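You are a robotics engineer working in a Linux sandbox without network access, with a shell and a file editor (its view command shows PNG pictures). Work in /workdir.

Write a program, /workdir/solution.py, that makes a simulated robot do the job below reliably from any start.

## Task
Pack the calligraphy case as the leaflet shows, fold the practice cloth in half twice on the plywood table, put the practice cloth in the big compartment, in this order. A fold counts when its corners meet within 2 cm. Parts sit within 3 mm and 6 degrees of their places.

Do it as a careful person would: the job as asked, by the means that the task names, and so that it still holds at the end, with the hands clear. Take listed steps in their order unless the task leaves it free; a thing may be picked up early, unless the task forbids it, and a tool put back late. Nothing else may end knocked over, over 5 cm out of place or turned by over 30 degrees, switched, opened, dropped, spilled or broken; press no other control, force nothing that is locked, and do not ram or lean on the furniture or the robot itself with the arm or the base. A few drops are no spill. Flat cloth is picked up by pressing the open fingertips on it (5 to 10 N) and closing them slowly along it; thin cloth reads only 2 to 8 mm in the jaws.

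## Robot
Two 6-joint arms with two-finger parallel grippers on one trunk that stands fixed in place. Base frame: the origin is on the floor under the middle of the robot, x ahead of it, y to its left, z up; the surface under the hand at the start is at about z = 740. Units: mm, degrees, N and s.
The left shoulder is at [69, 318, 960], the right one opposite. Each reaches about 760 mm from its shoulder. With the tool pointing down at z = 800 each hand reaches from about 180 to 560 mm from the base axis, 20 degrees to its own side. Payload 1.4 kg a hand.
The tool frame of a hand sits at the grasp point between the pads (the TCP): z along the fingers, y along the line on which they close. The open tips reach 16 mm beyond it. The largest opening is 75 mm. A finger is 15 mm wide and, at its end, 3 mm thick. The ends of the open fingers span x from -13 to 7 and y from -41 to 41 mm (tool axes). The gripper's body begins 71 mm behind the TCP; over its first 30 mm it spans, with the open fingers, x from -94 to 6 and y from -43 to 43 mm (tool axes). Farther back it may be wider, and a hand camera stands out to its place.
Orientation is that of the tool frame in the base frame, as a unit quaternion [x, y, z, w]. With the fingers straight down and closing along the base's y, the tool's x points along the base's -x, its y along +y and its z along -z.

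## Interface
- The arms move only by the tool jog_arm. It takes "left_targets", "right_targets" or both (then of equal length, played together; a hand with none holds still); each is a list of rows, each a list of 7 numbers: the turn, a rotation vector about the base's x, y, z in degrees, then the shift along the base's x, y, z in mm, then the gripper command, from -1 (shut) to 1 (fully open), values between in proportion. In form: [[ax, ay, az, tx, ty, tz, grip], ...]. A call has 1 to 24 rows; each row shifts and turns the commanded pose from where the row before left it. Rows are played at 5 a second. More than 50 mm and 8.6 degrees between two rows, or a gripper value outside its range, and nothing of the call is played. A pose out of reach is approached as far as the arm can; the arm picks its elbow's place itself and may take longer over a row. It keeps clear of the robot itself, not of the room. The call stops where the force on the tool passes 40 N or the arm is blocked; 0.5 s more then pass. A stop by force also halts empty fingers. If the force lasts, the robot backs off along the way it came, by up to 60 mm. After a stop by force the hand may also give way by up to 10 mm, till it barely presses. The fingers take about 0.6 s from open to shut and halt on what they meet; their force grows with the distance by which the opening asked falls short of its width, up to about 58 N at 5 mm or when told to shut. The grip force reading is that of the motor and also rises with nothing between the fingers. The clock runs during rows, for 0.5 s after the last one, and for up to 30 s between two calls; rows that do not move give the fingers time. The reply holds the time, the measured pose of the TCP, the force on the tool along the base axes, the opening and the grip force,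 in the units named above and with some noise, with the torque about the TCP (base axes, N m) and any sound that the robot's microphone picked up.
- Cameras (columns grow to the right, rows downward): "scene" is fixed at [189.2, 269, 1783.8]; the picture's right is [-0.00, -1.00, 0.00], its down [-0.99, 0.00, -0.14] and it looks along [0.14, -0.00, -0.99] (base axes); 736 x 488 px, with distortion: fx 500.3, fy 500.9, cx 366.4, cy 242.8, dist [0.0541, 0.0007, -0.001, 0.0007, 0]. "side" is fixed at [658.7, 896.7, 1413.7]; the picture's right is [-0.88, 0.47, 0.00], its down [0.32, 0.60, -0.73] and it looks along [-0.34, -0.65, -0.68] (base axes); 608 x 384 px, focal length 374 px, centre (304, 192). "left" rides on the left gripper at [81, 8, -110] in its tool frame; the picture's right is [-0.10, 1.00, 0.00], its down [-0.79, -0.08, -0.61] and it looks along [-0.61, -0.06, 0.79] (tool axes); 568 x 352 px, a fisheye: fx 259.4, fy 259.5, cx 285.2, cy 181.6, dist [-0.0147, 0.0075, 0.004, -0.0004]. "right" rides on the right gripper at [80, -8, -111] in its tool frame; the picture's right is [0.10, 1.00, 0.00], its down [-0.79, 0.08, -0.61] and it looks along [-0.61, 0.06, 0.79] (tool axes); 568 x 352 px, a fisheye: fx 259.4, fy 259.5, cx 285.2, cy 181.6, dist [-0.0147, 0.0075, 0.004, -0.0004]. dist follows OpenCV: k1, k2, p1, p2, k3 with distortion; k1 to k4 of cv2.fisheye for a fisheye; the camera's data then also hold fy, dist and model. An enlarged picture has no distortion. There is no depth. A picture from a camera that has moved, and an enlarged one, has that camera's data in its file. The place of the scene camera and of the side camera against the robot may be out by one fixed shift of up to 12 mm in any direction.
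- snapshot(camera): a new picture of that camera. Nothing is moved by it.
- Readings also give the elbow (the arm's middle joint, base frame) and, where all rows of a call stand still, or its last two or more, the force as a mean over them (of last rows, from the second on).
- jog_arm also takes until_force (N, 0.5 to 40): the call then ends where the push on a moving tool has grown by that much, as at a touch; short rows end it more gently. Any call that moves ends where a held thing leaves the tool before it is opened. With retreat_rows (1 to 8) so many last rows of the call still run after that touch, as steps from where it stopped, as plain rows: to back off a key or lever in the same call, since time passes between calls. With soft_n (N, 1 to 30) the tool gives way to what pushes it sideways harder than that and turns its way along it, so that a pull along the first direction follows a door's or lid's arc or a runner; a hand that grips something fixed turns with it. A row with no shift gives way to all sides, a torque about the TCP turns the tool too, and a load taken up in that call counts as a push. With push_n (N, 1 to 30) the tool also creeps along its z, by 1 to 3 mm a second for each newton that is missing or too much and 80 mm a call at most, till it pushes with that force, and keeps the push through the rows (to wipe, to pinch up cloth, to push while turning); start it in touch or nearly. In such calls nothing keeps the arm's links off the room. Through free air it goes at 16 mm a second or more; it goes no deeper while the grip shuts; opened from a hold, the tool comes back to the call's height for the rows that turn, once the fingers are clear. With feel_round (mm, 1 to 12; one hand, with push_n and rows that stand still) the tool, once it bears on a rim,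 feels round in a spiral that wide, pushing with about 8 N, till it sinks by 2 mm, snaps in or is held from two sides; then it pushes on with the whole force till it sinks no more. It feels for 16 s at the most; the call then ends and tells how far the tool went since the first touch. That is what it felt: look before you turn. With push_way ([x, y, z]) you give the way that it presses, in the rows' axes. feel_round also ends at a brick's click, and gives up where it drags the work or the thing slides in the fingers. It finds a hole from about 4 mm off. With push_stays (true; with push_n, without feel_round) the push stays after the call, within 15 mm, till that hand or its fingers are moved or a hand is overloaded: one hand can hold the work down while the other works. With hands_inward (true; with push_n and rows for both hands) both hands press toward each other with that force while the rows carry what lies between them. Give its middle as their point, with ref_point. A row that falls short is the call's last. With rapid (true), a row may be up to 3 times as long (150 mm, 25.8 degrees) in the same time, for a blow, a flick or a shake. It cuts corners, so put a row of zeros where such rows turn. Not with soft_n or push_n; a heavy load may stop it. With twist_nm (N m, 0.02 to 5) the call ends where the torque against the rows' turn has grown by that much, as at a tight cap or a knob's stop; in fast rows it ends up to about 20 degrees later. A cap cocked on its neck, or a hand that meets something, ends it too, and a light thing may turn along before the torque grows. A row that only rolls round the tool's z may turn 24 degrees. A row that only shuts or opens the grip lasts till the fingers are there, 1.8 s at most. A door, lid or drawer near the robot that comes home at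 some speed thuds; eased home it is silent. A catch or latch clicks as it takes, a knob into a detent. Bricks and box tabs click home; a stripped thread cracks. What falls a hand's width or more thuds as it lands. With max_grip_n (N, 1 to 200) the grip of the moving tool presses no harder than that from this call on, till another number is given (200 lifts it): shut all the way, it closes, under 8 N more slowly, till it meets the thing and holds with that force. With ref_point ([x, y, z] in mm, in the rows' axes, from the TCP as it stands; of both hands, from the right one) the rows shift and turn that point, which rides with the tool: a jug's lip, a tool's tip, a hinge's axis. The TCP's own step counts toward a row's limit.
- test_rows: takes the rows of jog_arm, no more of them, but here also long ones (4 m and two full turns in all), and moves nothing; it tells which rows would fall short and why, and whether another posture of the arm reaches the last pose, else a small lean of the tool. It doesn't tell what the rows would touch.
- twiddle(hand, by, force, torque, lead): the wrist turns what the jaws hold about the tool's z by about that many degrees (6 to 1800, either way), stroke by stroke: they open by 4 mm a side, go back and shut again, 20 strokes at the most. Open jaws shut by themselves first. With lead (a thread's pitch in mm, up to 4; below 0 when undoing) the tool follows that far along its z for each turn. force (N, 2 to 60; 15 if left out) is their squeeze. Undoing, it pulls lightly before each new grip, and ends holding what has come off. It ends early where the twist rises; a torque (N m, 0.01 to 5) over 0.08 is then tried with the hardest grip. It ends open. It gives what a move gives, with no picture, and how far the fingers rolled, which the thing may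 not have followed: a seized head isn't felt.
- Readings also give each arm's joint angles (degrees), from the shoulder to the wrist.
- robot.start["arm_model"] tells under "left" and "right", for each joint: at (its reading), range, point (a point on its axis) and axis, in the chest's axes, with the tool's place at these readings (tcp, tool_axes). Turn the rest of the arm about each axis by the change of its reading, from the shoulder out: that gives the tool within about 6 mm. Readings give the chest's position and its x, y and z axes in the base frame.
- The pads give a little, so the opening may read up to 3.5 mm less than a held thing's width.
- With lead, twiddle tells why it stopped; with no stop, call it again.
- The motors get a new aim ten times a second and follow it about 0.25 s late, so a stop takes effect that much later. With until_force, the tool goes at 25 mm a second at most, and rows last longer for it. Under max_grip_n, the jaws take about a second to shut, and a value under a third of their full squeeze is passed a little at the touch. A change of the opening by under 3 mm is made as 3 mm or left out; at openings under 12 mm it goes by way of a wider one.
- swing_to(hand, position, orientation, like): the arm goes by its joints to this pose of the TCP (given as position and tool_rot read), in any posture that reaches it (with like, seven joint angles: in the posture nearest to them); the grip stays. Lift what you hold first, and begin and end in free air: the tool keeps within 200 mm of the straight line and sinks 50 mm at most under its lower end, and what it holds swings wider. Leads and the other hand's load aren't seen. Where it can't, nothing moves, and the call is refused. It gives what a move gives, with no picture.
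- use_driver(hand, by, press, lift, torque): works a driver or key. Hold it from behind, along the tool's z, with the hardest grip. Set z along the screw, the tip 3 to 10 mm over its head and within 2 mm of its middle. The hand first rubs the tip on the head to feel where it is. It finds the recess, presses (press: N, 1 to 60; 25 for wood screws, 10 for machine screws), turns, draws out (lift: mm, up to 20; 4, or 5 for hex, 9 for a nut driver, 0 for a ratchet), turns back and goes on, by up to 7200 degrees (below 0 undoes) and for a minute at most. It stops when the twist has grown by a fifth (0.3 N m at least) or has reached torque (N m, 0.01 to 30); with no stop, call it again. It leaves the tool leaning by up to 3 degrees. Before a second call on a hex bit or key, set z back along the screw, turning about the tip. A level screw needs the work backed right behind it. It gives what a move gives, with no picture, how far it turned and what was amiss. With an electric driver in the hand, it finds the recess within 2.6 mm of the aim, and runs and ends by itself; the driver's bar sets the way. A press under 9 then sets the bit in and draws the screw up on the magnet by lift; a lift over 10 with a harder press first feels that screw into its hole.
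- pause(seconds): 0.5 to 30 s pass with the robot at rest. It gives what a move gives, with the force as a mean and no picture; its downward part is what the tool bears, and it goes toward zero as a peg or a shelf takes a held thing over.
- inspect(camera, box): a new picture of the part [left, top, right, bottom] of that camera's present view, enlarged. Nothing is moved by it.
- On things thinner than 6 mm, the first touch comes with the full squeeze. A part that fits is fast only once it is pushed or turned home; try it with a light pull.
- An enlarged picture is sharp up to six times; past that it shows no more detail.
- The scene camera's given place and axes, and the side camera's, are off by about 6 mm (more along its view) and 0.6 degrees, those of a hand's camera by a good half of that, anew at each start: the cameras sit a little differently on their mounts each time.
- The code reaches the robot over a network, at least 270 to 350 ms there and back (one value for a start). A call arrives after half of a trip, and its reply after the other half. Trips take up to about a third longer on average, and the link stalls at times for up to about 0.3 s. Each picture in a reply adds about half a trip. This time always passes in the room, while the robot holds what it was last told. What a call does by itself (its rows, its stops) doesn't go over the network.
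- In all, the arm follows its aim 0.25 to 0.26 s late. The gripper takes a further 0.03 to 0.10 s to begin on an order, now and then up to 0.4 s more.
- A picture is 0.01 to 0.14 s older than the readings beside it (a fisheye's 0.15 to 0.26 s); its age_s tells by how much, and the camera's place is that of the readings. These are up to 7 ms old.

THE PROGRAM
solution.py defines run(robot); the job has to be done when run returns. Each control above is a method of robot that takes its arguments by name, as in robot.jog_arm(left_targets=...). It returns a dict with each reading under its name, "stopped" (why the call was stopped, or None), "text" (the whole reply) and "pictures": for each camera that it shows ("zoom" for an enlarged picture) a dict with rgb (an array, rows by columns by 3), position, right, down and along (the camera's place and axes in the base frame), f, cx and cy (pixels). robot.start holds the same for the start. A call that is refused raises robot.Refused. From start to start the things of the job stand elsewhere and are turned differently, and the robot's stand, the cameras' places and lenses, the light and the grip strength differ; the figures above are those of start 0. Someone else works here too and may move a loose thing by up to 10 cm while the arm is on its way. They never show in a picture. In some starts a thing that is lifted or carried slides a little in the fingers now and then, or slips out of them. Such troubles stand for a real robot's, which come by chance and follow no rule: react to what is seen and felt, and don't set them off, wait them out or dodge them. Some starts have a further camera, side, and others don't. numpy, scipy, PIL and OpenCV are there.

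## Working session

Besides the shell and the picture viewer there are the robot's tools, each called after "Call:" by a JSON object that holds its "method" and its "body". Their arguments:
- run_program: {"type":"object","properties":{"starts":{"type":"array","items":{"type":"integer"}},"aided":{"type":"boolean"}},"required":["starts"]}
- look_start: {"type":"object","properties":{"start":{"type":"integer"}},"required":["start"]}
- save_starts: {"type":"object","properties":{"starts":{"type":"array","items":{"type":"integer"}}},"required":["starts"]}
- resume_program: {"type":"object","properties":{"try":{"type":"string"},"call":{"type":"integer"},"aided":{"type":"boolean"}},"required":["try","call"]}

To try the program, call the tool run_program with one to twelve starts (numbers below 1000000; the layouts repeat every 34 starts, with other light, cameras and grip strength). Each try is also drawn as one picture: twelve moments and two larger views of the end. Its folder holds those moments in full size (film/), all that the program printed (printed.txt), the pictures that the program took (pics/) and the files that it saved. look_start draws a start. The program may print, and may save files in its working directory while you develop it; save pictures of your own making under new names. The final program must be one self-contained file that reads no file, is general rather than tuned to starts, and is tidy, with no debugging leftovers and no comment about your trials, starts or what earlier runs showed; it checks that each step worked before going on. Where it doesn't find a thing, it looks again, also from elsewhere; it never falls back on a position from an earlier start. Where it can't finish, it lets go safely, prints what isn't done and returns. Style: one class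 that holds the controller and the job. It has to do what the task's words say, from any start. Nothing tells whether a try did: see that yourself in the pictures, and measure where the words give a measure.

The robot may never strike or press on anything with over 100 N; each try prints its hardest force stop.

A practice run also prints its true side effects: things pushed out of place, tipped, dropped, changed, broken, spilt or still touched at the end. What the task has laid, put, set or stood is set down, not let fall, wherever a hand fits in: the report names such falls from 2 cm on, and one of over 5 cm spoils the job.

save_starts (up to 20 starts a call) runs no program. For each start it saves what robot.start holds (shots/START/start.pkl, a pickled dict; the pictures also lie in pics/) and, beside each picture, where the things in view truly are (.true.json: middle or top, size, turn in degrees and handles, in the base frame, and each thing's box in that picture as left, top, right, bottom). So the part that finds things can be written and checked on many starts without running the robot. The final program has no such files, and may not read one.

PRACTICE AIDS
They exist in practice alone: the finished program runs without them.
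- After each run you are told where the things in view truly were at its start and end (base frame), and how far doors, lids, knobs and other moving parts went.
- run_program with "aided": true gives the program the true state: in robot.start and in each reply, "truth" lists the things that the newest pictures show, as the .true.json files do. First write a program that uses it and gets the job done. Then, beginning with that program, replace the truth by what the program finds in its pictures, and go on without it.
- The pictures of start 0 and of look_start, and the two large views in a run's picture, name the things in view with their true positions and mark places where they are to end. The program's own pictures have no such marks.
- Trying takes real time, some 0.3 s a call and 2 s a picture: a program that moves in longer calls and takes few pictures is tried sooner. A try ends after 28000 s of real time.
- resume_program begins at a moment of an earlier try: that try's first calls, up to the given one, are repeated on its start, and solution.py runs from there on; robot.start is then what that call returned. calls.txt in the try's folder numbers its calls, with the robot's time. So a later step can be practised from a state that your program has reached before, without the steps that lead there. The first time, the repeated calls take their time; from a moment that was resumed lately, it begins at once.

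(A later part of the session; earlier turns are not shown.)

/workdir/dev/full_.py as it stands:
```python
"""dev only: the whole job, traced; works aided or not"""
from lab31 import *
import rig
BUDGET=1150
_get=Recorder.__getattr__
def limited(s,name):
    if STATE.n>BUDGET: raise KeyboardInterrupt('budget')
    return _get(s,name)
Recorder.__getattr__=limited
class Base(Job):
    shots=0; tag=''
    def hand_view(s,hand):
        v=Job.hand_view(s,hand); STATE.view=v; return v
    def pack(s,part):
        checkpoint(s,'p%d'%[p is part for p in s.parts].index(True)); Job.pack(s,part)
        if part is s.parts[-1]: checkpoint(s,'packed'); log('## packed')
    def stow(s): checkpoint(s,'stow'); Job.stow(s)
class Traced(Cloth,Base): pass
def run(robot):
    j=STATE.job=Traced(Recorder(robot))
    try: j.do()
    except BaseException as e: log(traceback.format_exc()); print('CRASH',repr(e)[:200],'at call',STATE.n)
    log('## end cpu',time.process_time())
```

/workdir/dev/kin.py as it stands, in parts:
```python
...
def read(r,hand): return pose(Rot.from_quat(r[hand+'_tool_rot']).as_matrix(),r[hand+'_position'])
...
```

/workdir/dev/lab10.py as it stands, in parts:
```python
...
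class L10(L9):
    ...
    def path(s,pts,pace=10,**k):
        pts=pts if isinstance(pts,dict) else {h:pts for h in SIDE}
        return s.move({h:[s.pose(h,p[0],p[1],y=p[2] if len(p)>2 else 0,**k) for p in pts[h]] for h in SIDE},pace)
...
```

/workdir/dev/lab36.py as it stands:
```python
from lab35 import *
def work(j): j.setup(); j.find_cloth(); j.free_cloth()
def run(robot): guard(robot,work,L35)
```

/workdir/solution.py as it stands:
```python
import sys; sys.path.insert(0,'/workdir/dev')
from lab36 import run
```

```bash
cd /workdir; cat src/50_find.py src/90_run.py; python -m pyflakes dev/main.py 2>&1 | head
```

```text
    def prepare(self):
        for hand in SIDE:
            self.swing(hand, forward(hand, PARKED * [SIDE[hand], 1, 1, 1, 1, 1]))
        self.survey()
        for hand in ('right', 'left'):
            self.calibrate(hand)
            self.park(hand, 20)
        for part in self.parts:
            if part.pose is None:
                self.seek(part)

    # ------------------------------------------------------------------------------- finding parts

    def look(self, hand):
        """A picture from a hand, set right by the case and the board, and whether those were seen."""
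        arm, view = self.arms[hand], self.hand_view(hand)
        if arm.held:
            arm.held.pose = self.tool(hand) @ arm.hold
        view.placed = self.localise(hand, view, self.landmarks(), self.bodies())
        if arm.held:
            arm.held.pose = self.tool(hand) @ arm.hold
        return view

    def search(self, part, view, enlarge, best=Record(merit=0.65, pose=None)):
        """Seek a part all over the table in a picture, to better a fit; without any it has no pose."""
        others = self.bodies(part)
        field, blanked = height_field(others), [*others, self.leaflet]
        ranked = sorted((guesses(part, view, spot, part.radius, 3, field, blanked)[0]
                         for spot in colour_spots(part, view, self.table, blanked)),
                        key=lambda guess: -guess.score)
        tried = []
        for guess in ranked:
            spot = origin(guess.pose)
            if guess.score > 0.15 and best.merit < 1 and all(norm(spot - old) > 15 for old in tried):
                tried.append(spot)
                close = self.scene_view(spot, 240 + 1.5 * part.radius) if enlarge else view
                best = best_of([best, recognise(part, close, spot, 12, field, others)])
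        part.pose = best.pose

    def survey(self):
        """Find the furniture and the loose parts from above."""
        for hand in SIDE:
            if self.table is not None:
                self.park(hand)
        before = self.case.pose
        whole = self.find_furniture()
        loose = [part for part in self.parts
                 if not part.packed and all(part is not arm.held for arm in self.arms.values())]
        for part in self.parts:
            if part.packed:
                part.pose = self.case.pose @ inverse(before) @ part.pose
        for part in loose:
            part.pose = None
        for part in loose:
            self.search(part, whole, True)

    def seek(self, part):
        """Look for a lost part from above, then through the hands' cameras."""
        self.survey()
        spots = [('left', self.board, (0, 0, 0)), ('right', self.case, (0, -60, 0)),
                 ('left', self.board, (0, -260, 0)), ('right', self.case, (0, 180, 0)),
                 ('left', self.board, (-120, 100, 0)), ('left', self.board, (160, 60, 0))]
        for hand, body, spot in spots:
            if part.pose is None:
                self.take_turn(hand)
                self.travel(hand, self.gaze(hand, apply(body.pose, spot), 170, tilt=-5), 75)
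                self.search(part, self.look(hand), False)
        if part.pose is None:
            raise RuntimeError(f'the {part.name} was not found')

    def inspect_part(self, hand, part, sure=0.6):
        """Measure a resting part from close by, and give the picture.

        It is left without a pose if no fit is that sure.
        """
        view, others, expected = self.look(hand), self.bodies(part), part.pose
        fit = recognise(part, view, origin(part.pose), 15, height_field(others), others, expected)
        if fit.merit < 0.9 and hardly_seen(part, expected) and len(part.missed) < 2:
            part.pose = expected
        elif fit.merit < 0.9:
            self.search(part, view, False, Record(merit=max(0.85, fit.merit + 0.2),
                                                  pose=fit.pose if fit.merit > sure else None))
        return view

    def look_aside(self, hand, T):
        """A picture from 80 mm beside a tool pose, toward the middle of the table."""
        pivot = shift(shoulder(hand))
        swing = np.degrees(80 / norm(origin(T - pivot)[:2])) * np.sign(self.case.pose[Y, 3] + 300 - T[Y, 3])
        self.travel(hand, self.raised(hand, pivot @ turn(Z, swing) @ inverse(pivot) @ T, 20))
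        return self.look(hand)

    def cross_check(self, part, views, spread):
        """Fit a part to two pictures at once, since one alone hardly shows its height and lean."""
        if part.pose is not None and sum(view.placed for view in views) == 2:
            before = part.pose
            doubt = doubt_about(before, shift(origin(before)), [spread, spread, 1.5, spread, spread, spread])
            fit = align(views, [part], [unknown(part, doubt)], [6 + spread, 6, 4, 3, 2], self.bodies(part), 3)
            if fit.share[0] < 0.6 or hardly_seen(part, before):
                part.pose = before

    def on_table(self, points):
        return all(cv2.pointPolygonTest(np.float32(self.table), tuple(point[:2]), False) > 0 for point in points)

    # ------------------------------------------------------------------------------- the whole job

    def withdraw(self):
        """Set down whatever a hand still holds, open both and take them clear."""
        for hand in SIDE:
            self.put_down(hand)
        for hand in SIDE:
            self.park(hand, 50)

    def do(self):
        """Work through the steps; where one fails, let go and tell what is left."""
        steps = [('find the case and the parts', self.prepare),
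                 *((f'pack the {part.name}', partial(self.pack, part)) for part in self.parts),
                 ('fold the cloth twice', self.fold),
                 ('put the cloth in the big compartment', self.stow)]
        try:
            while steps:
                steps[0][1]()
                steps.pop(0)
        except (RuntimeError, self.robot.Refused) as trouble:
            print(f'Stopped: {trouble}. Not done: {", ".join(name for name, _ in steps)}.')
        self.withdraw()


def run(robot):
    Job(robot).do()
python3.13: No module named pyflakes
```

```bash
cd /workdir; sed -i 's/^BUDGET=1150/BUDGET=1060/' dev/full_.py; printf "import sys; sys.path.insert(0,'/workdir/dev')\nfrom full_ import *\n" > solution.py; cp dev/main.py dev/main_063.py; rm -rf src_063; cp -r src src_063; python -c "import solution; print(solution.run)"; awk 'length>120' dev/main.py | wc -l; python - <<'E'
import ast,re
src=open('/workdir/dev/main.py').read(); t=ast.parse(src)
names=[n.name for n in ast.walk(t) if isinstance(n,ast.FunctionDef)]
for n in t.body:
    if isinstance(n,ast.Assign):
        for x in ast.walk(n.targets[0]):
            if isinstance(x,ast.Name): names.append(x.id)
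print([n for n in names if len(re.findall(r'\b'+n+r'\b',src))<2])
# undefined names
import builtins,symtable
st=symtable.symtable(src,'m','exec'); g={s.get_name() for s in st.get_symbols() if s.is_assigned() or s.is_imported() or s.is_namespace()}
def walk(s):
    for y in s.get_symbols():
        if y.is_global() and y.is_referenced() and y.get_name() not in g and not hasattr(builtins,y.get_name()): print('undefined',y.get_name(),s.get_name())
    for c in s.get_children(): walk(c)
walk(st)
E
sed -n 187,373p src/70_cloth.py
```

```text
<function run at 0x7f2f35d94ea0>
0
['__init__']
    def straddle(self, crease, poses):
        """Press both hands' open fingertips down about the cloth's middle line, and give their poses."""
        for attempt in range(4):
            self.move({hand: [lift(14) @ T, lift(8) @ T] for hand, T in poses.items()}, 6)
            self.move(poses, 4)
            self.send({hand: self.pressing(hand, 4) for hand in SIDE})
            found = {hand: self.print_under(hand, crease, (0, 79)) for hand in SIDE}
            better = {hand: found[hand].step @ T for hand, T in poses.items()}
            if (max(np.abs(middle.miss).max() for middle in found.values()) <= 2.5 or attempt == 3
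                    or any(self.reach_margin(hand, lift([0, 25]) @ T).min() < -1 for hand, T in better.items())):
                return poses
            self.rise(10)
            poses = better

    def hover(self, poses, gap):
        """Bring open hands to their poses over the cloth. False if that has been moved meanwhile."""
        there = True
        for hand, T in poses.items():
            self.travel(hand, T, gap)
            there &= still_there(self.look(hand), self.cloth)
        return there

    def descend(self, poses):
        self.move({hand: [self.raised(hand, T, 40), lift(20) @ T] for hand, T in poses.items()}, 10, learn=True)

    def holding(self, *hands):
        """Whether there is cloth between the shut fingers of these hands."""
        return all(self.arms[hand].gap > 1 for hand in hands)

    def pinch(self, crease, poses, most):
        """Pinch up a pleat along the cloth's middle with both hands, and lift it a little.

        False, with the hands off it, if the pleat is uneven or gathers more than the most. The
        fingers stop pressing before they shut, or it would snap through and draw in cloth.
        """
        self.descend(poses)
        poses = self.straddle(crease, poses)
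        self.rub(21)
        self.rise(1.5, 4)
        self.set_gaps(0, 1)
        pleats = [self.print_under(hand, crease, (79, 158), np.arange(10, 50)) for hand in SIDE]
        if all(abs(pleat.offset) < 5 and 18 < pleat.gather <= most for pleat in pleats):
            self.move({hand: [lift(2) @ self.tool(hand), lift(25) @ poses[hand]] for hand in SIDE}, 8)
            if self.holding(*SIDE):
                return True
            self.move({hand: lift(3) @ poses[hand] for hand in SIDE}, 8)
        self.set_gaps(PINCH_GAP, 3)
        self.rise(30, 10)
        return False

    def smooth(self):
        """Press both hands on one half of the cloth and draw it away from the middle till all is flat."""
        field, crease = self.keep_out(), middle_line(self.cloth)
        beyond = apply(crease, [(225, y, 2) for y in (-130, 0, 130)])
        outward = headroom(field, beyond).min() > 0 and crease[X, 3] < self.case.pose[X, 3]
        for side in (1, -1) if outward else (-1, 1):
            plan = self.duet(crease @ shift(np.outer((55, 85, 115), (side, 0, 0))), field)
            if np.isfinite(plan.cost):
                poses = {hand: path[0] for hand, path in plan.paths.items()}
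                self.hover(self.apart(poses, 80), PINCH_GAP)
                self.descend(poses)
                self.move(poses, 4, press=5)
                self.move({hand: path[1:] for hand, path in plan.paths.items()}, 10, press=5)
                self.rise(30, 10)
                return

    def let_go(self, hand):
        """Open the fingers and draw them back from the cloth."""
        self.move({hand: lift(5) @ self.tool(hand)}, 6)
        self.set_gap(hand, 20, 3)
        back = lift(6) @ self.tool(hand) @ lift(-28)
        self.move({hand: [back, self.raised(hand, back, 70)]}, 12)

    def take_up(self):
        """Get the open cloth by its middle with both hands, and give the plan for its folds."""
        for attempt in range(8):
            self.find_cloth()
            if not attempt:
                self.free_cloth()
            elif self.cloth.size[X] < CLOTH[X] - 5:
                self.smooth()
                self.find_cloth()
            plan = self.plan_folds()
            poses = {hand: path[0] for hand, path in plan.paths.items()}
            if self.hover(self.apart(poses, 80), PINCH_GAP) or attempt > 1:
                if self.pinch(plan.frames[0], poses, 24 if attempt < 5 else 30):
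                    return plan
        raise RuntimeError('the cloth could not be pinched up evenly')

    def fold(self):
        """Hang the cloth from its middle and drag it down flat; then turn its left half over."""
        plan = self.take_up()
        self.move({hand: path[2:-7] for hand, path in plan.paths.items()}, 18)
        self.note(self.robot.pause(seconds=1.5))
        self.move({hand: path[-7:] for hand, path in plan.paths.items()}, 8)
        if not self.holding(*SIDE):
            raise RuntimeError('the cloth slipped from the fingers')
        self.let_go('right')
        self.park('right', 30)
        self.move({'left': plan.flip[:-2]}, 12)
        self.move({'left': plan.flip[-2:]}, 5)
        self.let_go('left')
        self.find_cloth()
        self.check_quarter('on the table')

    def check_quarter(self, where):
        if (np.sort(self.cloth.size)[::-1] > CLOTH / 2 + 22).any():
            print(f'The corners of the cloth do not meet {where}.')

    def turn_round(self, angle, goal):
        """Press the left fingertips on the folded cloth, turn it by an angle and slide it to a place.

        False, with the cloth untouched, if that has been moved.
        """
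        steps, middle = np.linspace(0, 1, 13), origin(self.cloth.frame)
        places = shift(middle + np.outer(np.minimum(2 * steps, 1), goal - middle) + 3 * UP)
        paths = [places @ turn(Z, spin + angle * steps) @ fingertips(0, 0)
                 for spin in (-90, -75, -105, -120, -60, -135)]
        path = max(paths, key=lambda path: min(self.reach_margin('left', path).min(), 8))
        if not self.hover({'left': self.raised('left', path[0], 60)}, 75):
            return False
        self.move({'left': lift([25, 8]) @ path[0]}, 10)
        self.move({'left': path[0]}, 3, press=5)
        self.move({'left': path[1:]}, 24, press=5)
        self.move({'left': lift([10, 50]) @ self.tool('left')}, 10)
        return True

    def present(self):
        """Turn the folded cloth's thick crease toward the case, where the right hand reaches it."""
        place = np.array([self.cloth.frame[X, 3], self.case.pose[Y, 3] + 408, TABLE + 1])
        goal = place + min(((x, y, 0) for x, y in zip(*grid((0, -25, -50, -75, 25), (0, -20)))), key=lambda step: (
            self.plan_tow(shift(place + step + (10, -68, 0)) @ turn(Z, 90)).cost + norm(step) / 4))
        half_turn = 180
        for _ in range(4):
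            if self.turn_round(half_turn - skew(self.cloth), goal):
                half_turn = 0
            self.find_cloth()
            if not half_turn and abs(skew(self.cloth)) < 15 and norm(origin(self.cloth.frame) - goal) < 35:
                return
        raise RuntimeError('the folded cloth could not be turned toward the case')

    def scoop(self, plan):
        """Take a crease by its faces, one finger under it and one over it. False if that fails.

        The hand goes on while it shuts, so that the upper finger comes straight down and does not
        drag the top layer along.
        """
        way, gaps = unit(plan.frames[0][:3, X] * (1, 1, 0)), np.linspace(SCOOP_GAP, 0, 10)
        slant, heights = abs(plan.path[0][:3, Y] @ way), np.interp(gaps, (0, 14, SCOOP_GAP), (5, 1, 0))
        T, *shutting = (skimming(shift(-gap / 2 * slant * way) @ plan.path[0], gap, height)
                        for gap, height in zip(gaps, heights))
        over, high, low, near, close = (shift(up * UP - back * way) @ T
                                        for back, up in ((24, 0), (20, 25), (16, 12), (12, 5), (6, 1)))
        if not self.hover({'right': self.raised('right', over, 70)}, SCOOP_GAP):
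            return False
        self.move({'right': [high, low, near]}, 10, learn=True)
        self.move({'right': [close, T]}, 5)
        self.move({'right': shutting}, grips={'right': gaps / 37.5 - 1})
        self.set_gap('right', 0)
        if self.holding('right'):
            self.move({'right': [lift(2) @ self.tool('right'), plan.path[1]]}, 8)
            if self.holding('right'):
                return True
            self.move({'right': lift(2) @ T}, 8)
        self.set_gap('right', SCOOP_GAP, 3)
        self.move({'right': [near, self.raised('right', near, 70)]}, 10)
        return False

    def stow(self):
        """Draw the folded cloth into the big compartment by its thick crease."""
        self.present()
        for deeper in (0, 3, 6, 9, 9):
            crease = crease_between(*near_side(self.cloth, self.cloth.frame @ turn(Z, 90), (-40, 40)))
            plan = self.plan_tow(crease, deeper)
            if not np.isfinite(plan.cost):
                raise RuntimeError('the right hand cannot reach the folded cloth')
            if self.scoop(plan):
                break
            self.find_cloth()
        else:
            raise RuntimeError('the folded cloth could not be taken')
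        self.move({'right': plan.path[2:]}, 8)
        self.let_go('right')
        self.find_cloth(stowed=True)
        if (np.abs(apply(inverse(self.case.pose), self.cloth.points) - COMPARTMENT)[:, :2] > (126, 94)).any():
            raise RuntimeError('the cloth lies over the wall of the compartment')
        self.check_quarter('in the compartment')
```

Call:
{"method": "run_program", "body": {"starts": [376,378,380,384,385,391,393,397,402,403], "aided": true}}

```text
start 376: the program ran to its end; ended at 1289 s after 701 calls; force stops 0; side effects: none; picture: runs/063_start376/film.png
truly, at the start (base frame, mm): beige writing brush middle [413.0, 528.0, 764.0], turned -90.0 degrees; brass paperweight middle [342.0, 627.0, 749.0], turned 76.0 degrees; brown writing brush middle [413.0, 488.0, 764.0], turned -90.0 degrees; brass paperweight middle [545.0, 603.0, 756.0], turned 53.0 degrees; ink stone middle [312.0, 361.0, 760.0], turned -161.0 degrees; black ink bottle middle [486.0, 443.0, 782.0], turned -90.0 degrees; stone seal middle [486.0, 380.0, 777.0], turned -90.0 degrees; seal paste pot middle [546.0, 391.0, 760.0], turned -90.0 degrees; ink stone cover middle [408.0, 405.0, 757.0], turned -90.0 degrees; paste pot cover middle [548.0, 467.0, 763.0], turned -90.0 degrees; practice cloth middle [414.0, 169.0, 741.0], its own corners [[240.0, 314.0, 741.0], [237.0, 40.0, 741.0], [580.0, 32.0, 741.0], [583.0, 305.0, 741.0]], 100% lying open; plywood table top [598.0, 155.0, 740.0], turned 90.0 degrees; big compartment top [398.0, -95.0, 744.0], turned -90.0 degrees; calligraphy parts board middle [413.0, 475.0, 750.0], turned -90.0 degrees; calligraphy case middle [398.0, -190.0, 753.0], turned -90.0 degrees
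truly, at the end (base frame, mm): beige writing brush middle [399.0, -200.0, 763.0], turned -90.0 degrees; brass paperweight middle [454.0, -263.0, 764.0], turned -90.0 degrees; brown writing brush middle [399.0, -229.0, 763.0], turned -90.0 degrees; brass paperweight middle [341.0, -263.0, 764.0], turned -91.0 degrees; ink stone middle [333.0, -326.0, 763.0], turned 90.0 degrees; black ink bottle middle [423.0, -307.0, 785.0], turned -20.0 degrees; stone seal middle [422.0, -354.0, 780.0], turned -89.0 degrees; seal paste pot middle [485.0, -329.0, 763.0], turned 0.0 degrees; ink stone cover middle [333.0, -325.0, 775.0], turned 90.0 degrees; paste pot cover middle [485.0, -329.0, 781.0], turned -59.0 degrees; practice cloth middle [396.0, -93.0, 750.0], its own corners [[318.0, -20.0, 747.0], [308.0, -41.0, 745.0], [307.0, -33.0, 747.0], [317.0, -49.0, 749.0]], 27% lying open; plywood table top [598.0, 155.0, 740.0], turned 90.0 degrees; big compartment top [398.0, -95.0, 744.0], turned -90.0 degrees; letter rail middle [371.0, -602.0, 759.0], turned -90.0 degrees; blue letter tile middle [438.0, -539.0, 780.0], turned -90.0 degrees; orange letter tile middle [438.0, -581.0, 780.0], turned -90.0 degrees

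start 378: the program ran to its end; ended at 1515 s after 839 calls; force stops 0; side effects: none; picture: runs/063_start378/film.png
truly, at the start (base frame, mm): beige writing brush middle [412.0, 538.0, 764.0], turned -91.0 degrees; brass paperweight middle [296.0, 603.0, 758.0], turned -38.0 degrees; brown writing brush middle [411.0, 498.0, 764.0], turned -91.0 degrees; brass paperweight middle [482.0, 586.0, 758.0], turned -114.0 degrees; ink stone middle [264.0, 365.0, 760.0], turned 124.0 degrees; black ink bottle middle [262.0, 481.0, 782.0], turned 2.0 degrees; stone seal middle [497.0, 403.0, 777.0], turned -180.0 degrees; seal paste pot middle [536.0, 347.0, 756.0], turned 97.0 degrees; ink stone cover middle [396.0, 356.0, 756.0], turned 160.0 degrees; paste pot cover middle [546.0, 474.0, 763.0], turned -91.0 degrees; practice cloth middle [414.0, 169.0, 741.0], its own corners [[240.0, 314.0, 741.0], [237.0, 40.0, 741.0], [580.0, 32.0, 741.0], [583.0, 305.0, 741.0]], 100% lying open; plywood table top [598.0, 155.0, 740.0], turned 90.0 degrees; big compartment top [398.0, -95.0, 744.0], turned -90.0 degrees; calligraphy parts board middle [411.0, 485.0, 750.0], turned -91.0 degrees; calligraphy case middle [398.0, -190.0, 753.0], turned -90.0 degrees
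truly, at the end (base frame, mm): beige writing brush middle [398.0, -198.0, 763.0], turned -90.0 degrees; brass paperweight middle [455.0, -263.0, 764.0], turned 89.0 degrees; brown writing brush middle [398.0, -229.0, 763.0], turned -90.0 degrees; brass paperweight middle [341.0, -263.0, 764.0], turned 90.0 degrees; ink stone middle [333.0, -327.0, 763.0], turned 90.0 degrees; black ink bottle middle [423.0, -307.0, 785.0], turned -1.0 degrees; stone seal middle [423.0, -355.0, 780.0], turned 0.0 degrees; seal paste pot middle [485.0, -329.0, 763.0], turned 8.0 degrees; ink stone cover middle [333.0, -327.0, 775.0], turned 91.0 degrees; paste pot cover middle [484.0, -330.0, 781.0], turned -178.0 degrees; practice cloth middle [400.0, -98.0, 749.0], its own corners [[295.0, -60.0, 745.0], [330.0, -23.0, 745.0], [327.0, -23.0, 747.0], [328.0, -25.0, 748.0]], 30% lying open; plywood table top [598.0, 155.0, 740.0], turned 90.0 degrees; big compartment top [398.0, -95.0, 744.0], turned -90.0 degrees; letter rail middle [371.0, -602.0, 759.0], turned -90.0 degrees; blue letter tile middle [438.0, -539.0, 780.0], turned -90.0 degrees; orange letter tile middle [438.0, -581.0, 780.0], turned -90.0 degrees

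start 380: the program ran to its end; ended at 1837 s after 1055 calls; force stops 0; side effects: none; picture: runs/063_start380/film.png
truly, at the start (base frame, mm): beige writing brush middle [363.0, 528.0, 764.0], turned -90.0 degrees; brass paperweight middle [224.0, 601.0, 757.0], turned -43.0 degrees; brown writing brush middle [363.0, 488.0, 764.0], turned -90.0 degrees; brass paperweight middle [423.0, 573.0, 758.0], turned -90.0 degrees; ink stone middle [253.0, 356.0, 760.0], turned -143.0 degrees; black ink bottle middle [436.0, 443.0, 782.0], turned -90.0 degrees; stone seal middle [514.0, 538.0, 777.0], turned -41.0 degrees; seal paste pot middle [546.0, 477.0, 756.0], turned -45.0 degrees; ink stone cover middle [356.0, 345.0, 756.0], turned -14.0 degrees; paste pot cover middle [209.0, 494.0, 763.0], turned 67.0 degrees; practice cloth middle [364.0, 169.0, 741.0], its own corners [[190.0, 314.0, 741.0], [187.0, 40.0, 741.0], [530.0, 32.0, 741.0], [533.0, 305.0, 741.0]], 100% lying open; plywood table top [548.0, 155.0, 740.0], turned 90.0 degrees; big compartment top [348.0, -95.0, 744.0], turned -90.0 degrees; calligraphy parts board middle [363.0, 475.0, 750.0], turned -90.0 degrees; calligraphy case middle [348.0, -190.0, 753.0], turned -90.0 degrees; calligraphy leaflet middle [674.0, 90.0, 873.0], turned -83.0 degrees
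truly, at the end (base frame, mm): beige writing brush middle [349.0, -199.0, 763.0], turned -90.0 degrees; brass paperweight middle [291.0, -263.0, 764.0], turned -90.0 degrees; brown writing brush middle [348.0, -230.0, 763.0], turned -90.0 degrees; brass paperweight middle [404.0, -263.0, 764.0], turned 89.0 degrees; ink stone middle [283.0, -326.0, 763.0], turned -90.0 degrees; black ink bottle middle [372.0, -307.0, 785.0], turned -63.0 degrees; stone seal middle [372.0, -355.0, 780.0], turned -90.0 degrees; seal paste pot middle [434.0, -327.0, 763.0], turned 168.0 degrees; ink stone cover middle [282.0, -326.0, 775.0], turned -90.0 degrees; paste pot cover middle [434.0, -328.0, 781.0], turned 165.0 degrees; practice cloth middle [343.0, -96.0, 749.0], its own corners [[251.0, -34.0, 749.0], [266.0, -34.0, 745.0], [264.0, -32.0, 747.0], [263.0, -29.0, 748.0]], 28% lying open; plywood table top [548.0, 155.0, 740.0], turned 90.0 degrees; big compartment top [348.0, -95.0, 744.0], turned -90.0 degrees; blue letter tile middle [388.0, -539.0, 780.0], turned -90.0 degrees; letter rail middle [321.0, -602.0, 759.0], turned -90.0 degrees; orange letter tile middle [388.0, -581.0, 780.0], turned -90.0 degrees

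start 384: the program ran to its end; ended at 1630 s after 899 calls; force stops 0; side effects: none; picture: runs/063_start384/film.png
truly, at the start (base frame, mm): beige writing brush middle [463.0, 528.0, 764.0], turned -90.0 degrees; brass paperweight middle [320.0, 609.0, 756.0], turned 8.0 degrees; brown writing brush middle [463.0, 488.0, 764.0], turned -90.0 degrees; brass paperweight middle [534.0, 600.0, 757.0], turned 150.0 degrees; ink stone middle [349.0, 336.0, 757.0], turned 113.0 degrees; black ink bottle middle [536.0, 443.0, 782.0], turned -90.0 degrees; stone seal middle [605.0, 569.0, 777.0], turned 85.0 degrees; seal paste pot middle [611.0, 379.0, 760.0], turned 104.0 degrees; ink stone cover middle [458.0, 405.0, 757.0], turned -90.0 degrees; paste pot cover middle [598.0, 467.0, 763.0], turned -90.0 degrees; practice cloth middle [464.0, 169.0, 741.0], its own corners [[290.0, 314.0, 741.0], [287.0, 40.0, 741.0], [630.0, 32.0, 741.0], [633.0, 305.0, 741.0]], 100% lying open; plywood table top [648.0, 155.0, 740.0], turned 90.0 degrees; big compartment top [448.0, -95.0, 744.0], turned -90.0 degrees; calligraphy parts board middle [463.0, 475.0, 750.0], turned -90.0 degrees; calligraphy case middle [448.0, -190.0, 753.0], turned -90.0 degrees
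truly, at the end (base frame, mm): beige writing brush middle [448.0, -199.0, 763.0], turned -90.0 degrees; brass paperweight middle [392.0, -263.0, 764.0], turned 89.0 degrees; brown writing brush middle [450.0, -230.0, 763.0], turned -90.0 degrees; brass paperweight middle [505.0, -263.0, 764.0], turned -91.0 degrees; ink stone middle [384.0, -327.0, 763.0], turned 90.0 degrees; black ink bottle middle [472.0, -308.0, 785.0], turned -93.0 degrees; stone seal middle [473.0, -355.0, 780.0], turned 0.0 degrees; seal paste pot middle [534.0, -329.0, 763.0], turned -17.0 degrees; ink stone cover middle [383.0, -328.0, 775.0], turned -90.0 degrees; paste pot cover middle [534.0, -329.0, 781.0], turned -88.0 degrees; practice cloth middle [440.0, -88.0, 749.0], its own corners [[347.0, -27.0, 749.0], [363.0, -27.0, 745.0], [362.0, -25.0, 747.0], [356.0, -24.0, 748.0]], 28% lying open; plywood table top [648.0, 155.0, 740.0], turned 90.0 degrees; big compartment top [448.0, -95.0, 744.0], turned -90.0 degrees; letter rail middle [421.0, -602.0, 759.0], turned -90.0 degrees; blue letter tile middle [488.0, -539.0, 780.0], turned -90.0 degrees; orange letter tile middle [488.0, -581.0, 780.0], turned -90.0 degrees

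start 385: the program ran to its end; ended at 1203 s after 662 calls; force stops 0; side effects: none; picture: runs/063_start385/film.png
truly, at the start (base frame, mm): beige writing brush middle [363.0, 478.0, 764.0], turned -90.0 degrees; brass paperweight middle [209.0, 555.0, 749.0], turned -90.0 degrees; brown writing brush middle [363.0, 438.0, 764.0], turned -90.0 degrees; brass paperweight middle [378.0, 521.0, 758.0], turned -107.0 degrees; ink stone middle [203.0, 289.0, 758.0], turned 152.0 degrees; black ink bottle middle [436.0, 393.0, 782.0], turned -90.0 degrees; stone seal middle [183.0, 487.0, 768.0], turned 157.0 degrees; seal paste pot middle [515.0, 505.0, 760.0], turned -171.0 degrees; ink stone cover middle [446.0, 309.0, 757.0], turned 139.0 degrees; paste pot cover middle [498.0, 417.0, 763.0], turned -90.0 degrees; practice cloth middle [364.0, 120.0, 741.0], its own corners [[190.0, 264.0, 741.0], [187.0, -10.0, 741.0], [530.0, -18.0, 741.0], [533.0, 255.0, 741.0]], 100% lying open; plywood table top [548.0, 105.0, 740.0], turned 90.0 degrees; big compartment top [348.0, -145.0, 744.0], turned -90.0 degrees; calligraphy parts board middle [363.0, 425.0, 750.0], turned -90.0 degrees; calligraphy case middle [348.0, -240.0, 753.0], turned -90.0 degrees; calligraphy leaflet middle [672.0, 151.0, 873.0], turned -84.0 degrees
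truly, at the end (base frame, mm): beige writing brush middle [347.0, -249.0, 763.0], turned -90.0 degrees; brass paperweight middle [291.0, -313.0, 764.0], turned 89.0 degrees; brown writing brush middle [349.0, -279.0, 763.0], turned -90.0 degrees; brass paperweight middle [405.0, -313.0, 764.0], turned 89.0 degrees; ink stone middle [284.0, -377.0, 763.0], turned 90.0 degrees; black ink bottle middle [372.0, -356.0, 785.0], turned -89.0 degrees; stone seal middle [372.0, -403.0, 780.0], turned 90.0 degrees; seal paste pot middle [435.0, -378.0, 763.0], turned 71.0 degrees; ink stone cover middle [283.0, -377.0, 775.0], turned -90.0 degrees; paste pot cover middle [436.0, -378.0, 781.0], turned 123.0 degrees; practice cloth middle [345.0, -145.0, 748.0], its own corners [[256.0, -84.0, 749.0], [268.0, -82.0, 745.0], [266.0, -80.0, 747.0], [265.0, -77.0, 748.0]], 27% lying open; plywood table top [548.0, 105.0, 740.0], turned 90.0 degrees; big compartment top [348.0, -145.0, 744.0], turned -90.0 degrees; blue letter tile middle [388.0, -589.0, 780.0], turned -90.0 degrees; orange letter tile middle [388.0, -631.0, 780.0], turned -90.0 degrees; letter rail middle [321.0, -652.0, 759.0], turned -90.0 degrees

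start 391: the program ran to its end; ended at 1270 s after 682 calls; force stops 0; side effects: none; picture: runs/063_start391/film.png
truly, at the start (base frame, mm): beige writing brush middle [363.0, 478.0, 764.0], turned -90.0 degrees; brass paperweight middle [217.0, 557.0, 756.0], turned 1.0 degrees; brown writing brush middle [363.0, 438.0, 764.0], turned -90.0 degrees; brass paperweight middle [444.0, 543.0, 758.0], turned -52.0 degrees; ink stone middle [251.0, 355.0, 760.0], turned -90.0 degrees; black ink bottle middle [436.0, 393.0, 782.0], turned -90.0 degrees; stone seal middle [583.0, 363.0, 750.0], turned -168.0 degrees; seal paste pot middle [505.0, 297.0, 758.0], turned 97.0 degrees; ink stone cover middle [358.0, 355.0, 757.0], turned -90.0 degrees; paste pot cover middle [498.0, 417.0, 763.0], turned -90.0 degrees; practice cloth middle [364.0, 119.0, 741.0], its own corners [[190.0, 264.0, 741.0], [187.0, -10.0, 741.0], [530.0, -18.0, 741.0], [533.0, 255.0, 741.0]], 100% lying open; plywood table top [548.0, 105.0, 740.0], turned 90.0 degrees; big compartment top [348.0, -145.0, 744.0], turned -90.0 degrees; calligraphy parts board middle [363.0, 425.0, 750.0], turned -90.0 degrees; calligraphy case middle [348.0, -240.0, 753.0], turned -90.0 degrees; calligraphy leaflet middle [648.0, 43.0, 873.0], turned -94.0 degrees
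truly, at the end (base frame, mm): beige writing brush middle [349.0, -249.0, 763.0], turned -90.0 degrees; brass paperweight middle [291.0, -312.0, 764.0], turned 90.0 degrees; brown writing brush middle [348.0, -278.0, 763.0], turned -90.0 degrees; brass paperweight middle [405.0, -313.0, 764.0], turned 90.0 degrees; ink stone middle [284.0, -377.0, 763.0], turned 90.0 degrees; black ink bottle middle [373.0, -357.0, 785.0], turned -90.0 degrees; stone seal middle [373.0, -404.0, 780.0], turned -180.0 degrees; seal paste pot middle [435.0, -377.0, 763.0], turned 156.0 degrees; ink stone cover middle [283.0, -377.0, 775.0], turned 90.0 degrees; paste pot cover middle [435.0, -377.0, 781.0], turned -94.0 degrees; practice cloth middle [347.0, -144.0, 749.0], its own corners [[256.0, -81.0, 749.0], [271.0, -81.0, 745.0], [269.0, -79.0, 747.0], [268.0, -75.0, 748.0]], 27% lying open; plywood table top [548.0, 105.0, 740.0], turned 90.0 degrees; big compartment top [348.0, -145.0, 744.0], turned -90.0 degrees; blue letter tile middle [388.0, -589.0, 780.0], turned -90.0 degrees; letter rail middle [321.0, -652.0, 759.0], turned -90.0 degrees; orange letter tile middle [388.0, -631.0, 780.0], turned -90.0 degrees

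start 393: the program ran to its end; ended at 1210 s after 678 calls; force stops 0; side effects: none; picture: runs/063_start393/film.png
truly, at the start (base frame, mm): beige writing brush middle [363.0, 528.0, 764.0], turned -90.0 degrees; brass paperweight middle [279.0, 604.0, 756.0], turned 65.0 degrees; brown writing brush middle [363.0, 488.0, 764.0], turned -90.0 degrees; brass paperweight middle [503.0, 548.0, 758.0], turned -18.0 degrees; ink stone middle [251.0, 405.0, 760.0], turned -90.0 degrees; black ink bottle middle [424.0, 587.0, 782.0], turned -30.0 degrees; stone seal middle [179.0, 469.0, 768.0], turned -3.0 degrees; seal paste pot middle [496.0, 391.0, 760.0], turned -90.0 degrees; ink stone cover middle [351.0, 362.0, 757.0], turned -173.0 degrees; paste pot cover middle [498.0, 467.0, 763.0], turned -90.0 degrees; practice cloth middle [364.0, 169.0, 741.0], its own corners [[190.0, 313.0, 741.0], [187.0, 41.0, 741.0], [530.0, 32.0, 741.0], [532.0, 304.0, 741.0]], 100% lying open; plywood table top [548.0, 155.0, 740.0], turned 90.0 degrees; big compartment top [348.0, -95.0, 744.0], turned -90.0 degrees; calligraphy parts board middle [363.0, 475.0, 750.0], turned -90.0 degrees; calligraphy case middle [348.0, -190.0, 753.0], turned -90.0 degrees; calligraphy leaflet middle [655.0, 20.0, 873.0], turned -83.0 degrees
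truly, at the end (base frame, mm): beige writing brush middle [349.0, -199.0, 763.0], turned -90.0 degrees; brass paperweight middle [405.0, -263.0, 764.0], turned 90.0 degrees; brown writing brush middle [348.0, -229.0, 763.0], turned -90.0 degrees; brass paperweight middle [291.0, -262.0, 764.0], turned 90.0 degrees; ink stone middle [283.0, -326.0, 763.0], turned -90.0 degrees; black ink bottle middle [373.0, -308.0, 785.0], turned 56.0 degrees; stone seal middle [371.0, -355.0, 780.0], turned 0.0 degrees; seal paste pot middle [434.0, -327.0, 763.0], turned -118.0 degrees; ink stone cover middle [282.0, -326.0, 775.0], turned -90.0 degrees; paste pot cover middle [435.0, -327.0, 781.0], turned -123.0 degrees; practice cloth middle [346.0, -96.0, 748.0], its own corners [[252.0, -37.0, 749.0], [266.0, -37.0, 745.0], [266.0, -34.0, 747.0], [265.0, -33.0, 748.0]], 28% lying open; plywood table top [548.0, 155.0, 740.0], turned 90.0 degrees; big compartment top [348.0, -95.0, 744.0], turned -90.0 degrees; letter rail middle [321.0, -602.0, 759.0], turned -90.0 degrees; blue letter tile middle [388.0, -539.0, 780.0], turned -90.0 degrees; orange letter tile middle [388.0, -581.0, 780.0], turned -90.0 degrees

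start 397: the program ran to its end; ended at 1221 s after 689 calls; force stops 0; side effects: none; picture: runs/063_start397/film.png
truly, at the start (base frame, mm): beige writing brush middle [363.0, 478.0, 764.0], turned -90.0 degrees; brass paperweight middle [191.0, 517.0, 757.0], turned 136.0 degrees; brown writing brush middle [363.0, 438.0, 764.0], turned -90.0 degrees; brass paperweight middle [210.0, 365.0, 758.0], turned -89.0 degrees; ink stone middle [225.0, 296.0, 758.0], turned -88.0 degrees; black ink bottle middle [499.0, 563.0, 773.0], turned -73.0 degrees; stone seal middle [349.0, 285.0, 768.0], turned -166.0 degrees; seal paste pot middle [511.0, 308.0, 760.0], turned 140.0 degrees; ink stone cover middle [358.0, 355.0, 757.0], turned -90.0 degrees; paste pot cover middle [498.0, 417.0, 763.0], turned -90.0 degrees; practice cloth middle [364.0, 119.0, 741.0], its own corners [[190.0, 264.0, 741.0], [187.0, -10.0, 741.0], [530.0, -18.0, 741.0], [533.0, 255.0, 741.0]], 100% lying open; plywood table top [548.0, 105.0, 740.0], turned 90.0 degrees; big compartment top [348.0, -145.0, 744.0], turned -90.0 degrees; calligraphy parts board middle [363.0, 425.0, 750.0], turned -90.0 degrees; calligraphy case middle [348.0, -240.0, 753.0], turned -90.0 degrees; calligraphy leaflet middle [679.0, 70.0, 873.0], turned -95.0 degrees
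truly, at the end (base frame, mm): beige writing brush middle [348.0, -248.0, 763.0], turned -90.0 degrees; brass paperweight middle [291.0, -313.0, 764.0], turned -89.0 degrees; brown writing brush middle [348.0, -278.0, 763.0], turned -90.0 degrees; brass paperweight middle [404.0, -313.0, 764.0], turned 89.0 degrees; ink stone middle [284.0, -377.0, 763.0], turned -90.0 degrees; black ink bottle middle [371.0, -356.0, 785.0], turned 14.0 degrees; stone seal middle [373.0, -403.0, 780.0], turned 90.0 degrees; seal paste pot middle [434.0, -379.0, 763.0], turned -131.0 degrees; ink stone cover middle [280.0, -378.0, 779.0], turned 90.0 degrees; paste pot cover middle [435.0, -380.0, 781.0], turned -61.0 degrees; practice cloth middle [346.0, -146.0, 749.0], its own corners [[251.0, -88.0, 749.0], [268.0, -85.0, 745.0], [266.0, -84.0, 747.0], [264.0, -80.0, 748.0]], 27% lying open; plywood table top [548.0, 105.0, 740.0], turned 90.0 degrees; big compartment top [347.0, -145.0, 744.0], turned -90.0 degrees; blue letter tile middle [388.0, -589.0, 780.0], turned -90.0 degrees; orange letter tile middle [388.0, -631.0, 780.0], turned -90.0 degrees; letter rail middle [321.0, -652.0, 759.0], turned -90.0 degrees

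start 402: the program ran to its end; ended at 1429 s after 773 calls; force stops 0; side effects: none; picture: runs/063_start402/film.png
truly, at the start (base frame, mm): beige writing brush middle [363.0, 478.0, 764.0], turned -90.0 degrees; brass paperweight middle [225.0, 569.0, 754.0], turned 58.0 degrees; brown writing brush middle [363.0, 438.0, 764.0], turned -90.0 degrees; brass paperweight middle [401.0, 564.0, 755.0], turned -30.0 degrees; ink stone middle [218.0, 324.0, 760.0], turned -111.0 degrees; black ink bottle middle [332.0, 604.0, 756.0], turned 176.0 degrees; stone seal middle [352.0, 288.0, 768.0], turned 156.0 degrees; seal paste pot middle [455.0, 315.0, 760.0], turned 109.0 degrees; ink stone cover middle [535.0, 493.0, 756.0], turned -102.0 degrees; paste pot cover middle [498.0, 417.0, 763.0], turned -90.0 degrees; practice cloth middle [364.0, 119.0, 741.0], its own corners [[190.0, 264.0, 741.0], [187.0, -10.0, 741.0], [530.0, -18.0, 741.0], [533.0, 255.0, 741.0]], 100% lying open; plywood table top [548.0, 105.0, 740.0], turned 90.0 degrees; big compartment top [348.0, -145.0, 744.0], turned -90.0 degrees; calligraphy parts board middle [363.0, 425.0, 750.0], turned -90.0 degrees; calligraphy case middle [348.0, -240.0, 753.0], turned -90.0 degrees; calligraphy leaflet middle [658.0, -14.0, 873.0], turned -86.0 degrees
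truly, at the end (base frame, mm): beige writing brush middle [350.0, -249.0, 763.0], turned -90.0 degrees; brass paperweight middle [405.0, -313.0, 764.0], turned -91.0 degrees; brown writing brush middle [348.0, -279.0, 763.0], turned -90.0 degrees; brass paperweight middle [291.0, -313.0, 764.0], turned 91.0 degrees; ink stone middle [283.0, -376.0, 763.0], turned -90.0 degrees; black ink bottle middle [372.0, -356.0, 785.0], turned 147.0 degrees; stone seal middle [371.0, -403.0, 780.0], turned -179.0 degrees; seal paste pot middle [434.0, -379.0, 763.0], turned 161.0 degrees; ink stone cover middle [282.0, -377.0, 775.0], turned 90.0 degrees; paste pot cover middle [434.0, -378.0, 781.0], turned -177.0 degrees; practice cloth middle [339.0, -142.0, 749.0], its own corners [[246.0, -82.0, 748.0], [260.0, -82.0, 745.0], [260.0, -78.0, 747.0], [257.0, -82.0, 748.0]], 28% lying open; plywood table top [548.0, 105.0, 740.0], turned 90.0 degrees; big compartment top [348.0, -145.0, 744.0], turned -90.0 degrees; blue letter tile middle [388.0, -589.0, 780.0], turned -90.0 degrees; letter rail middle [321.0, -652.0, 759.0], turned -90.0 degrees; orange letter tile middle [388.0, -631.0, 780.0], turned -90.0 degrees

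start 403: the program ran to its end; ended at 1262 s after 664 calls; force stops 0; side effects: none; picture: runs/063_start403/film.png
truly, at the start (base frame, mm): beige writing brush middle [413.0, 628.0, 764.0], turned -90.0 degrees; brass paperweight middle [364.0, 713.0, 755.0], turned -128.0 degrees; brown writing brush middle [413.0, 588.0, 764.0], turned -90.0 degrees; brass paperweight middle [462.0, 715.0, 755.0], turned 145.0 degrees; ink stone middle [267.0, 437.0, 758.0], turned 136.0 degrees; black ink bottle middle [486.0, 543.0, 782.0], turned -90.0 degrees; stone seal middle [464.0, 438.0, 768.0], turned 179.0 degrees; seal paste pot middle [537.0, 439.0, 756.0], turned -174.0 degrees; ink stone cover middle [408.0, 505.0, 757.0], turned -90.0 degrees; paste pot cover middle [252.0, 596.0, 763.0], turned -164.0 degrees; practice cloth middle [414.0, 269.0, 741.0], its own corners [[240.0, 414.0, 741.0], [237.0, 140.0, 741.0], [580.0, 132.0, 741.0], [583.0, 405.0, 741.0]], 100% lying open; plywood table top [598.0, 255.0, 740.0], turned 90.0 degrees; big compartment top [398.0, 5.0, 744.0], turned -90.0 degrees; calligraphy case middle [398.0, -90.0, 753.0], turned -90.0 degrees; calligraphy parts board middle [413.0, 575.0, 750.0], turned -90.0 degrees
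truly, at the end (base frame, mm): beige writing brush middle [398.0, -99.0, 763.0], turned -90.0 degrees; brass paperweight middle [342.0, -162.0, 764.0], turned -90.0 degrees; brown writing brush middle [398.0, -130.0, 763.0], turned -90.0 degrees; brass paperweight middle [455.0, -162.0, 764.0], turned -91.0 degrees; ink stone middle [334.0, -226.0, 763.0], turned 90.0 degrees; black ink bottle middle [422.0, -206.0, 785.0], turned 27.0 degrees; stone seal middle [422.0, -255.0, 780.0], turned -90.0 degrees; seal paste pot middle [484.0, -227.0, 763.0], turned 100.0 degrees; ink stone cover middle [333.0, -226.0, 775.0], turned 91.0 degrees; paste pot cover middle [483.0, -227.0, 781.0], turned 103.0 degrees; practice cloth middle [397.0, 1.0, 749.0], its own corners [[303.0, 58.0, 749.0], [317.0, 60.0, 745.0], [315.0, 61.0, 747.0], [316.0, 66.0, 748.0]], 27% lying open; plywood table top [598.0, 255.0, 740.0], turned 90.0 degrees; big compartment top [398.0, 5.0, 744.0], turned -90.0 degrees; letter rail middle [371.0, -502.0, 759.0], turned -90.0 degrees; red letter tile middle [438.0, -523.0, 780.0], turned -90.0 degrees; orange letter tile middle [438.0, -481.0, 780.0], turned -90.0 degrees
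```

```bash
cd /workdir; cp dev/main.py solution.py; python - <<'E'
import glob,os,time
for d in sorted(glob.glob('runs/063_start*')):
    fs=sorted(t for t in (os.path.getmtime(f) for f in glob.glob(d+'/*')+glob.glob(d+'/pics/*')) if t>1e9)
    print(d,[time.strftime('%H:%M',time.gmtime(t)) for t in (fs[0],fs[len(fs)//4],fs[len(fs)//2],fs[-1])],[time.strftime('%H:%M',time.gmtime(os.path.getmtime(f))) for f in sorted(glob.glob(d+'/ck_*'),key=os.path.getmtime)])
E
for s in 376 378 397 380; do echo $s; grep -h '##\|FAIL\|Stopped' runs/063_start$s/log.txt | cut -c1-130; cat runs/063_start$s/printed.txt | head -5; done; uptime
```

```text
runs/063_start376 ['06:08', '06:33', '06:53', '07:08'] ['06:11', '06:14', '06:18', '06:24', '06:29', '06:33', '06:37', '06:41', '06:45', '06:48', '06:51', '07:01']
runs/063_start378 ['06:08', '06:32', '07:03', '07:18'] ['06:13', '06:16', '06:20', '06:23', '06:29', '06:32', '06:36', '06:40', '06:45', '06:58', '07:01', '07:11']
runs/063_start380 ['06:08', '06:35', '07:18', '07:34'] ['06:12', '06:15', '06:18', '06:22', '06:27', '06:31', '06:35', '06:38', '06:41', '07:13', '07:17', '07:27']
runs/063_start384 ['06:08', '06:33', '07:08', '07:24'] ['06:12', '06:15', '06:19', '06:23', '06:28', '06:33', '06:36', '06:41', '06:58', '07:04', '07:08', '07:17']
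runs/063_start385 ['06:12', '06:32', '06:51', '07:06'] ['06:15', '06:18', '06:21', '06:25', '06:28', '06:32', '06:37', '06:41', '06:44', '06:48', '06:51', '06:59']
runs/063_start391 ['06:12', '06:32', '06:53', '07:08'] ['06:15', '06:18', '06:22', '06:25', '06:29', '06:32', '06:36', '06:39', '06:44', '06:49', '06:53', '07:01']
runs/063_start393 ['06:12', '06:33', '06:52', '07:06'] ['06:15', '06:20', '06:22', '06:26', '06:30', '06:33', '06:36', '06:40', '06:44', '06:47', '06:51', '06:59']
runs/063_start397 ['06:12', '06:32', '06:51', '07:06'] ['06:15', '06:18', '06:21', '06:24', '06:28', '06:32', '06:36', '06:40', '06:43', '06:47', '06:51', '06:59']
runs/063_start402 ['06:08', '06:50', '06:57', '07:17'] ['06:12', '06:15', '06:19', '06:22', '06:26', '06:30', '06:34', '06:37', '06:41', '06:45', '06:50', '07:10']
runs/063_start403 ['06:08', '06:36', '06:52', '07:08'] ['06:12', '06:15', '06:19', '06:23', '06:27', '06:31', '06:36', '06:39', '06:43', '06:47', '06:50', '07:01']
376
[610  1051] ## packed
[614  1061] ## C [351,280] [412,173] -1 
[647  1127] ## P 3 x-1.5g22 x2.0g23 True
[656  1155] ## f1 [-8,9] [0,12]
[671  1202] ## C [175,145] [406,127] -6 [[-10,-37],[11,-17],[11,-5]]s39
[684  1237] ## C [177,144] [411,224] -11 [[-14,-35],[7,-19],[9,-7]]s38
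[692  1262] ## sc True 3.8 [[-9,-30],[7,-19],[9,-8]]s31
[701  1287] ## C [178,141] [398,-88] 0 [[-1,-29],[10,-16],[9,-8]]s29
[701  1287] ## end cpu 127.703044274
378
[748  1286] ## packed
[752  1294] ## C [352,280] [424,174] -2 
[787  1363] ## P 3 x-0.5g23 x0.5g22 True
[795  1389] ## f1 [8,0] [-2,1]
[809  1432] ## C [186,138] [430,124] -5 [[4,-5],[2,-3],[0,-2]]s7
[823  1466] ## C [177,134] [433,220] -1 [[6,-3],[2,-3],[0,-2]]s8
[830  1489] ## sc True 2.6 [[24,25],[2,-2],[0,-2]]s36
[839  1513] ## C [193,140] [409,-94] 2 [[33,35],[1,-2],[-2,-2]]s51
[839  1513] ## end cpu 184.302344063
397
[605  1001] ## packed
[610  1012] ## C [352,280] [367,126] -2 
[636  1065] ## P 2 x-1.5g23 x0.5g22 True
[644  1091] ## f1 [6,1] [-3,1]
[659  1141] ## C [177,137] [365,72] -6 [[6,-3],[0,4],[-2,6]]s13
[672  1176] ## C [183,135] [360,175] -1 [[7,0],[-1,4],[-3,6]]s13
[680  1195] ## sc True 3.6 [[9,2],[-1,4],[-3,6]]s13
[689  1219] ## C [181,138] [346,-143] 0 [[13,8],[-2,4],[-4,5]]s18
[689  1219] ## end cpu 128.940919223
380
[957  1604] ## packed
[961  1612] ## C [352,279] [371,172] -1 
[1002  1681] ## P 4 x-2.0g22 x1.5g21 True
[1011  1709] ## f1 [6,3] [-2,2]
[1026  1757] ## C [180,138] [385,104] -8 [[3,-4],[0,5],[-2,8]]s14
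[1039  1792] ## C [175,136] [384,225] 0 [[4,-4],[-1,4],[-3,6]]s13
[1046  1811] ## sc True 3.3 [[7,1],[-1,4],[-3,6]]s12
[1055  1836] ## C [179,137] [354,-94] 0 [[12,5],[-1,3],[-3,5]]s16
[1055  1836] ## end cpu 193.189214219
 07:35:33 up 23:21,  0 users,  load average: 0.42, 0.17, 0.16
```

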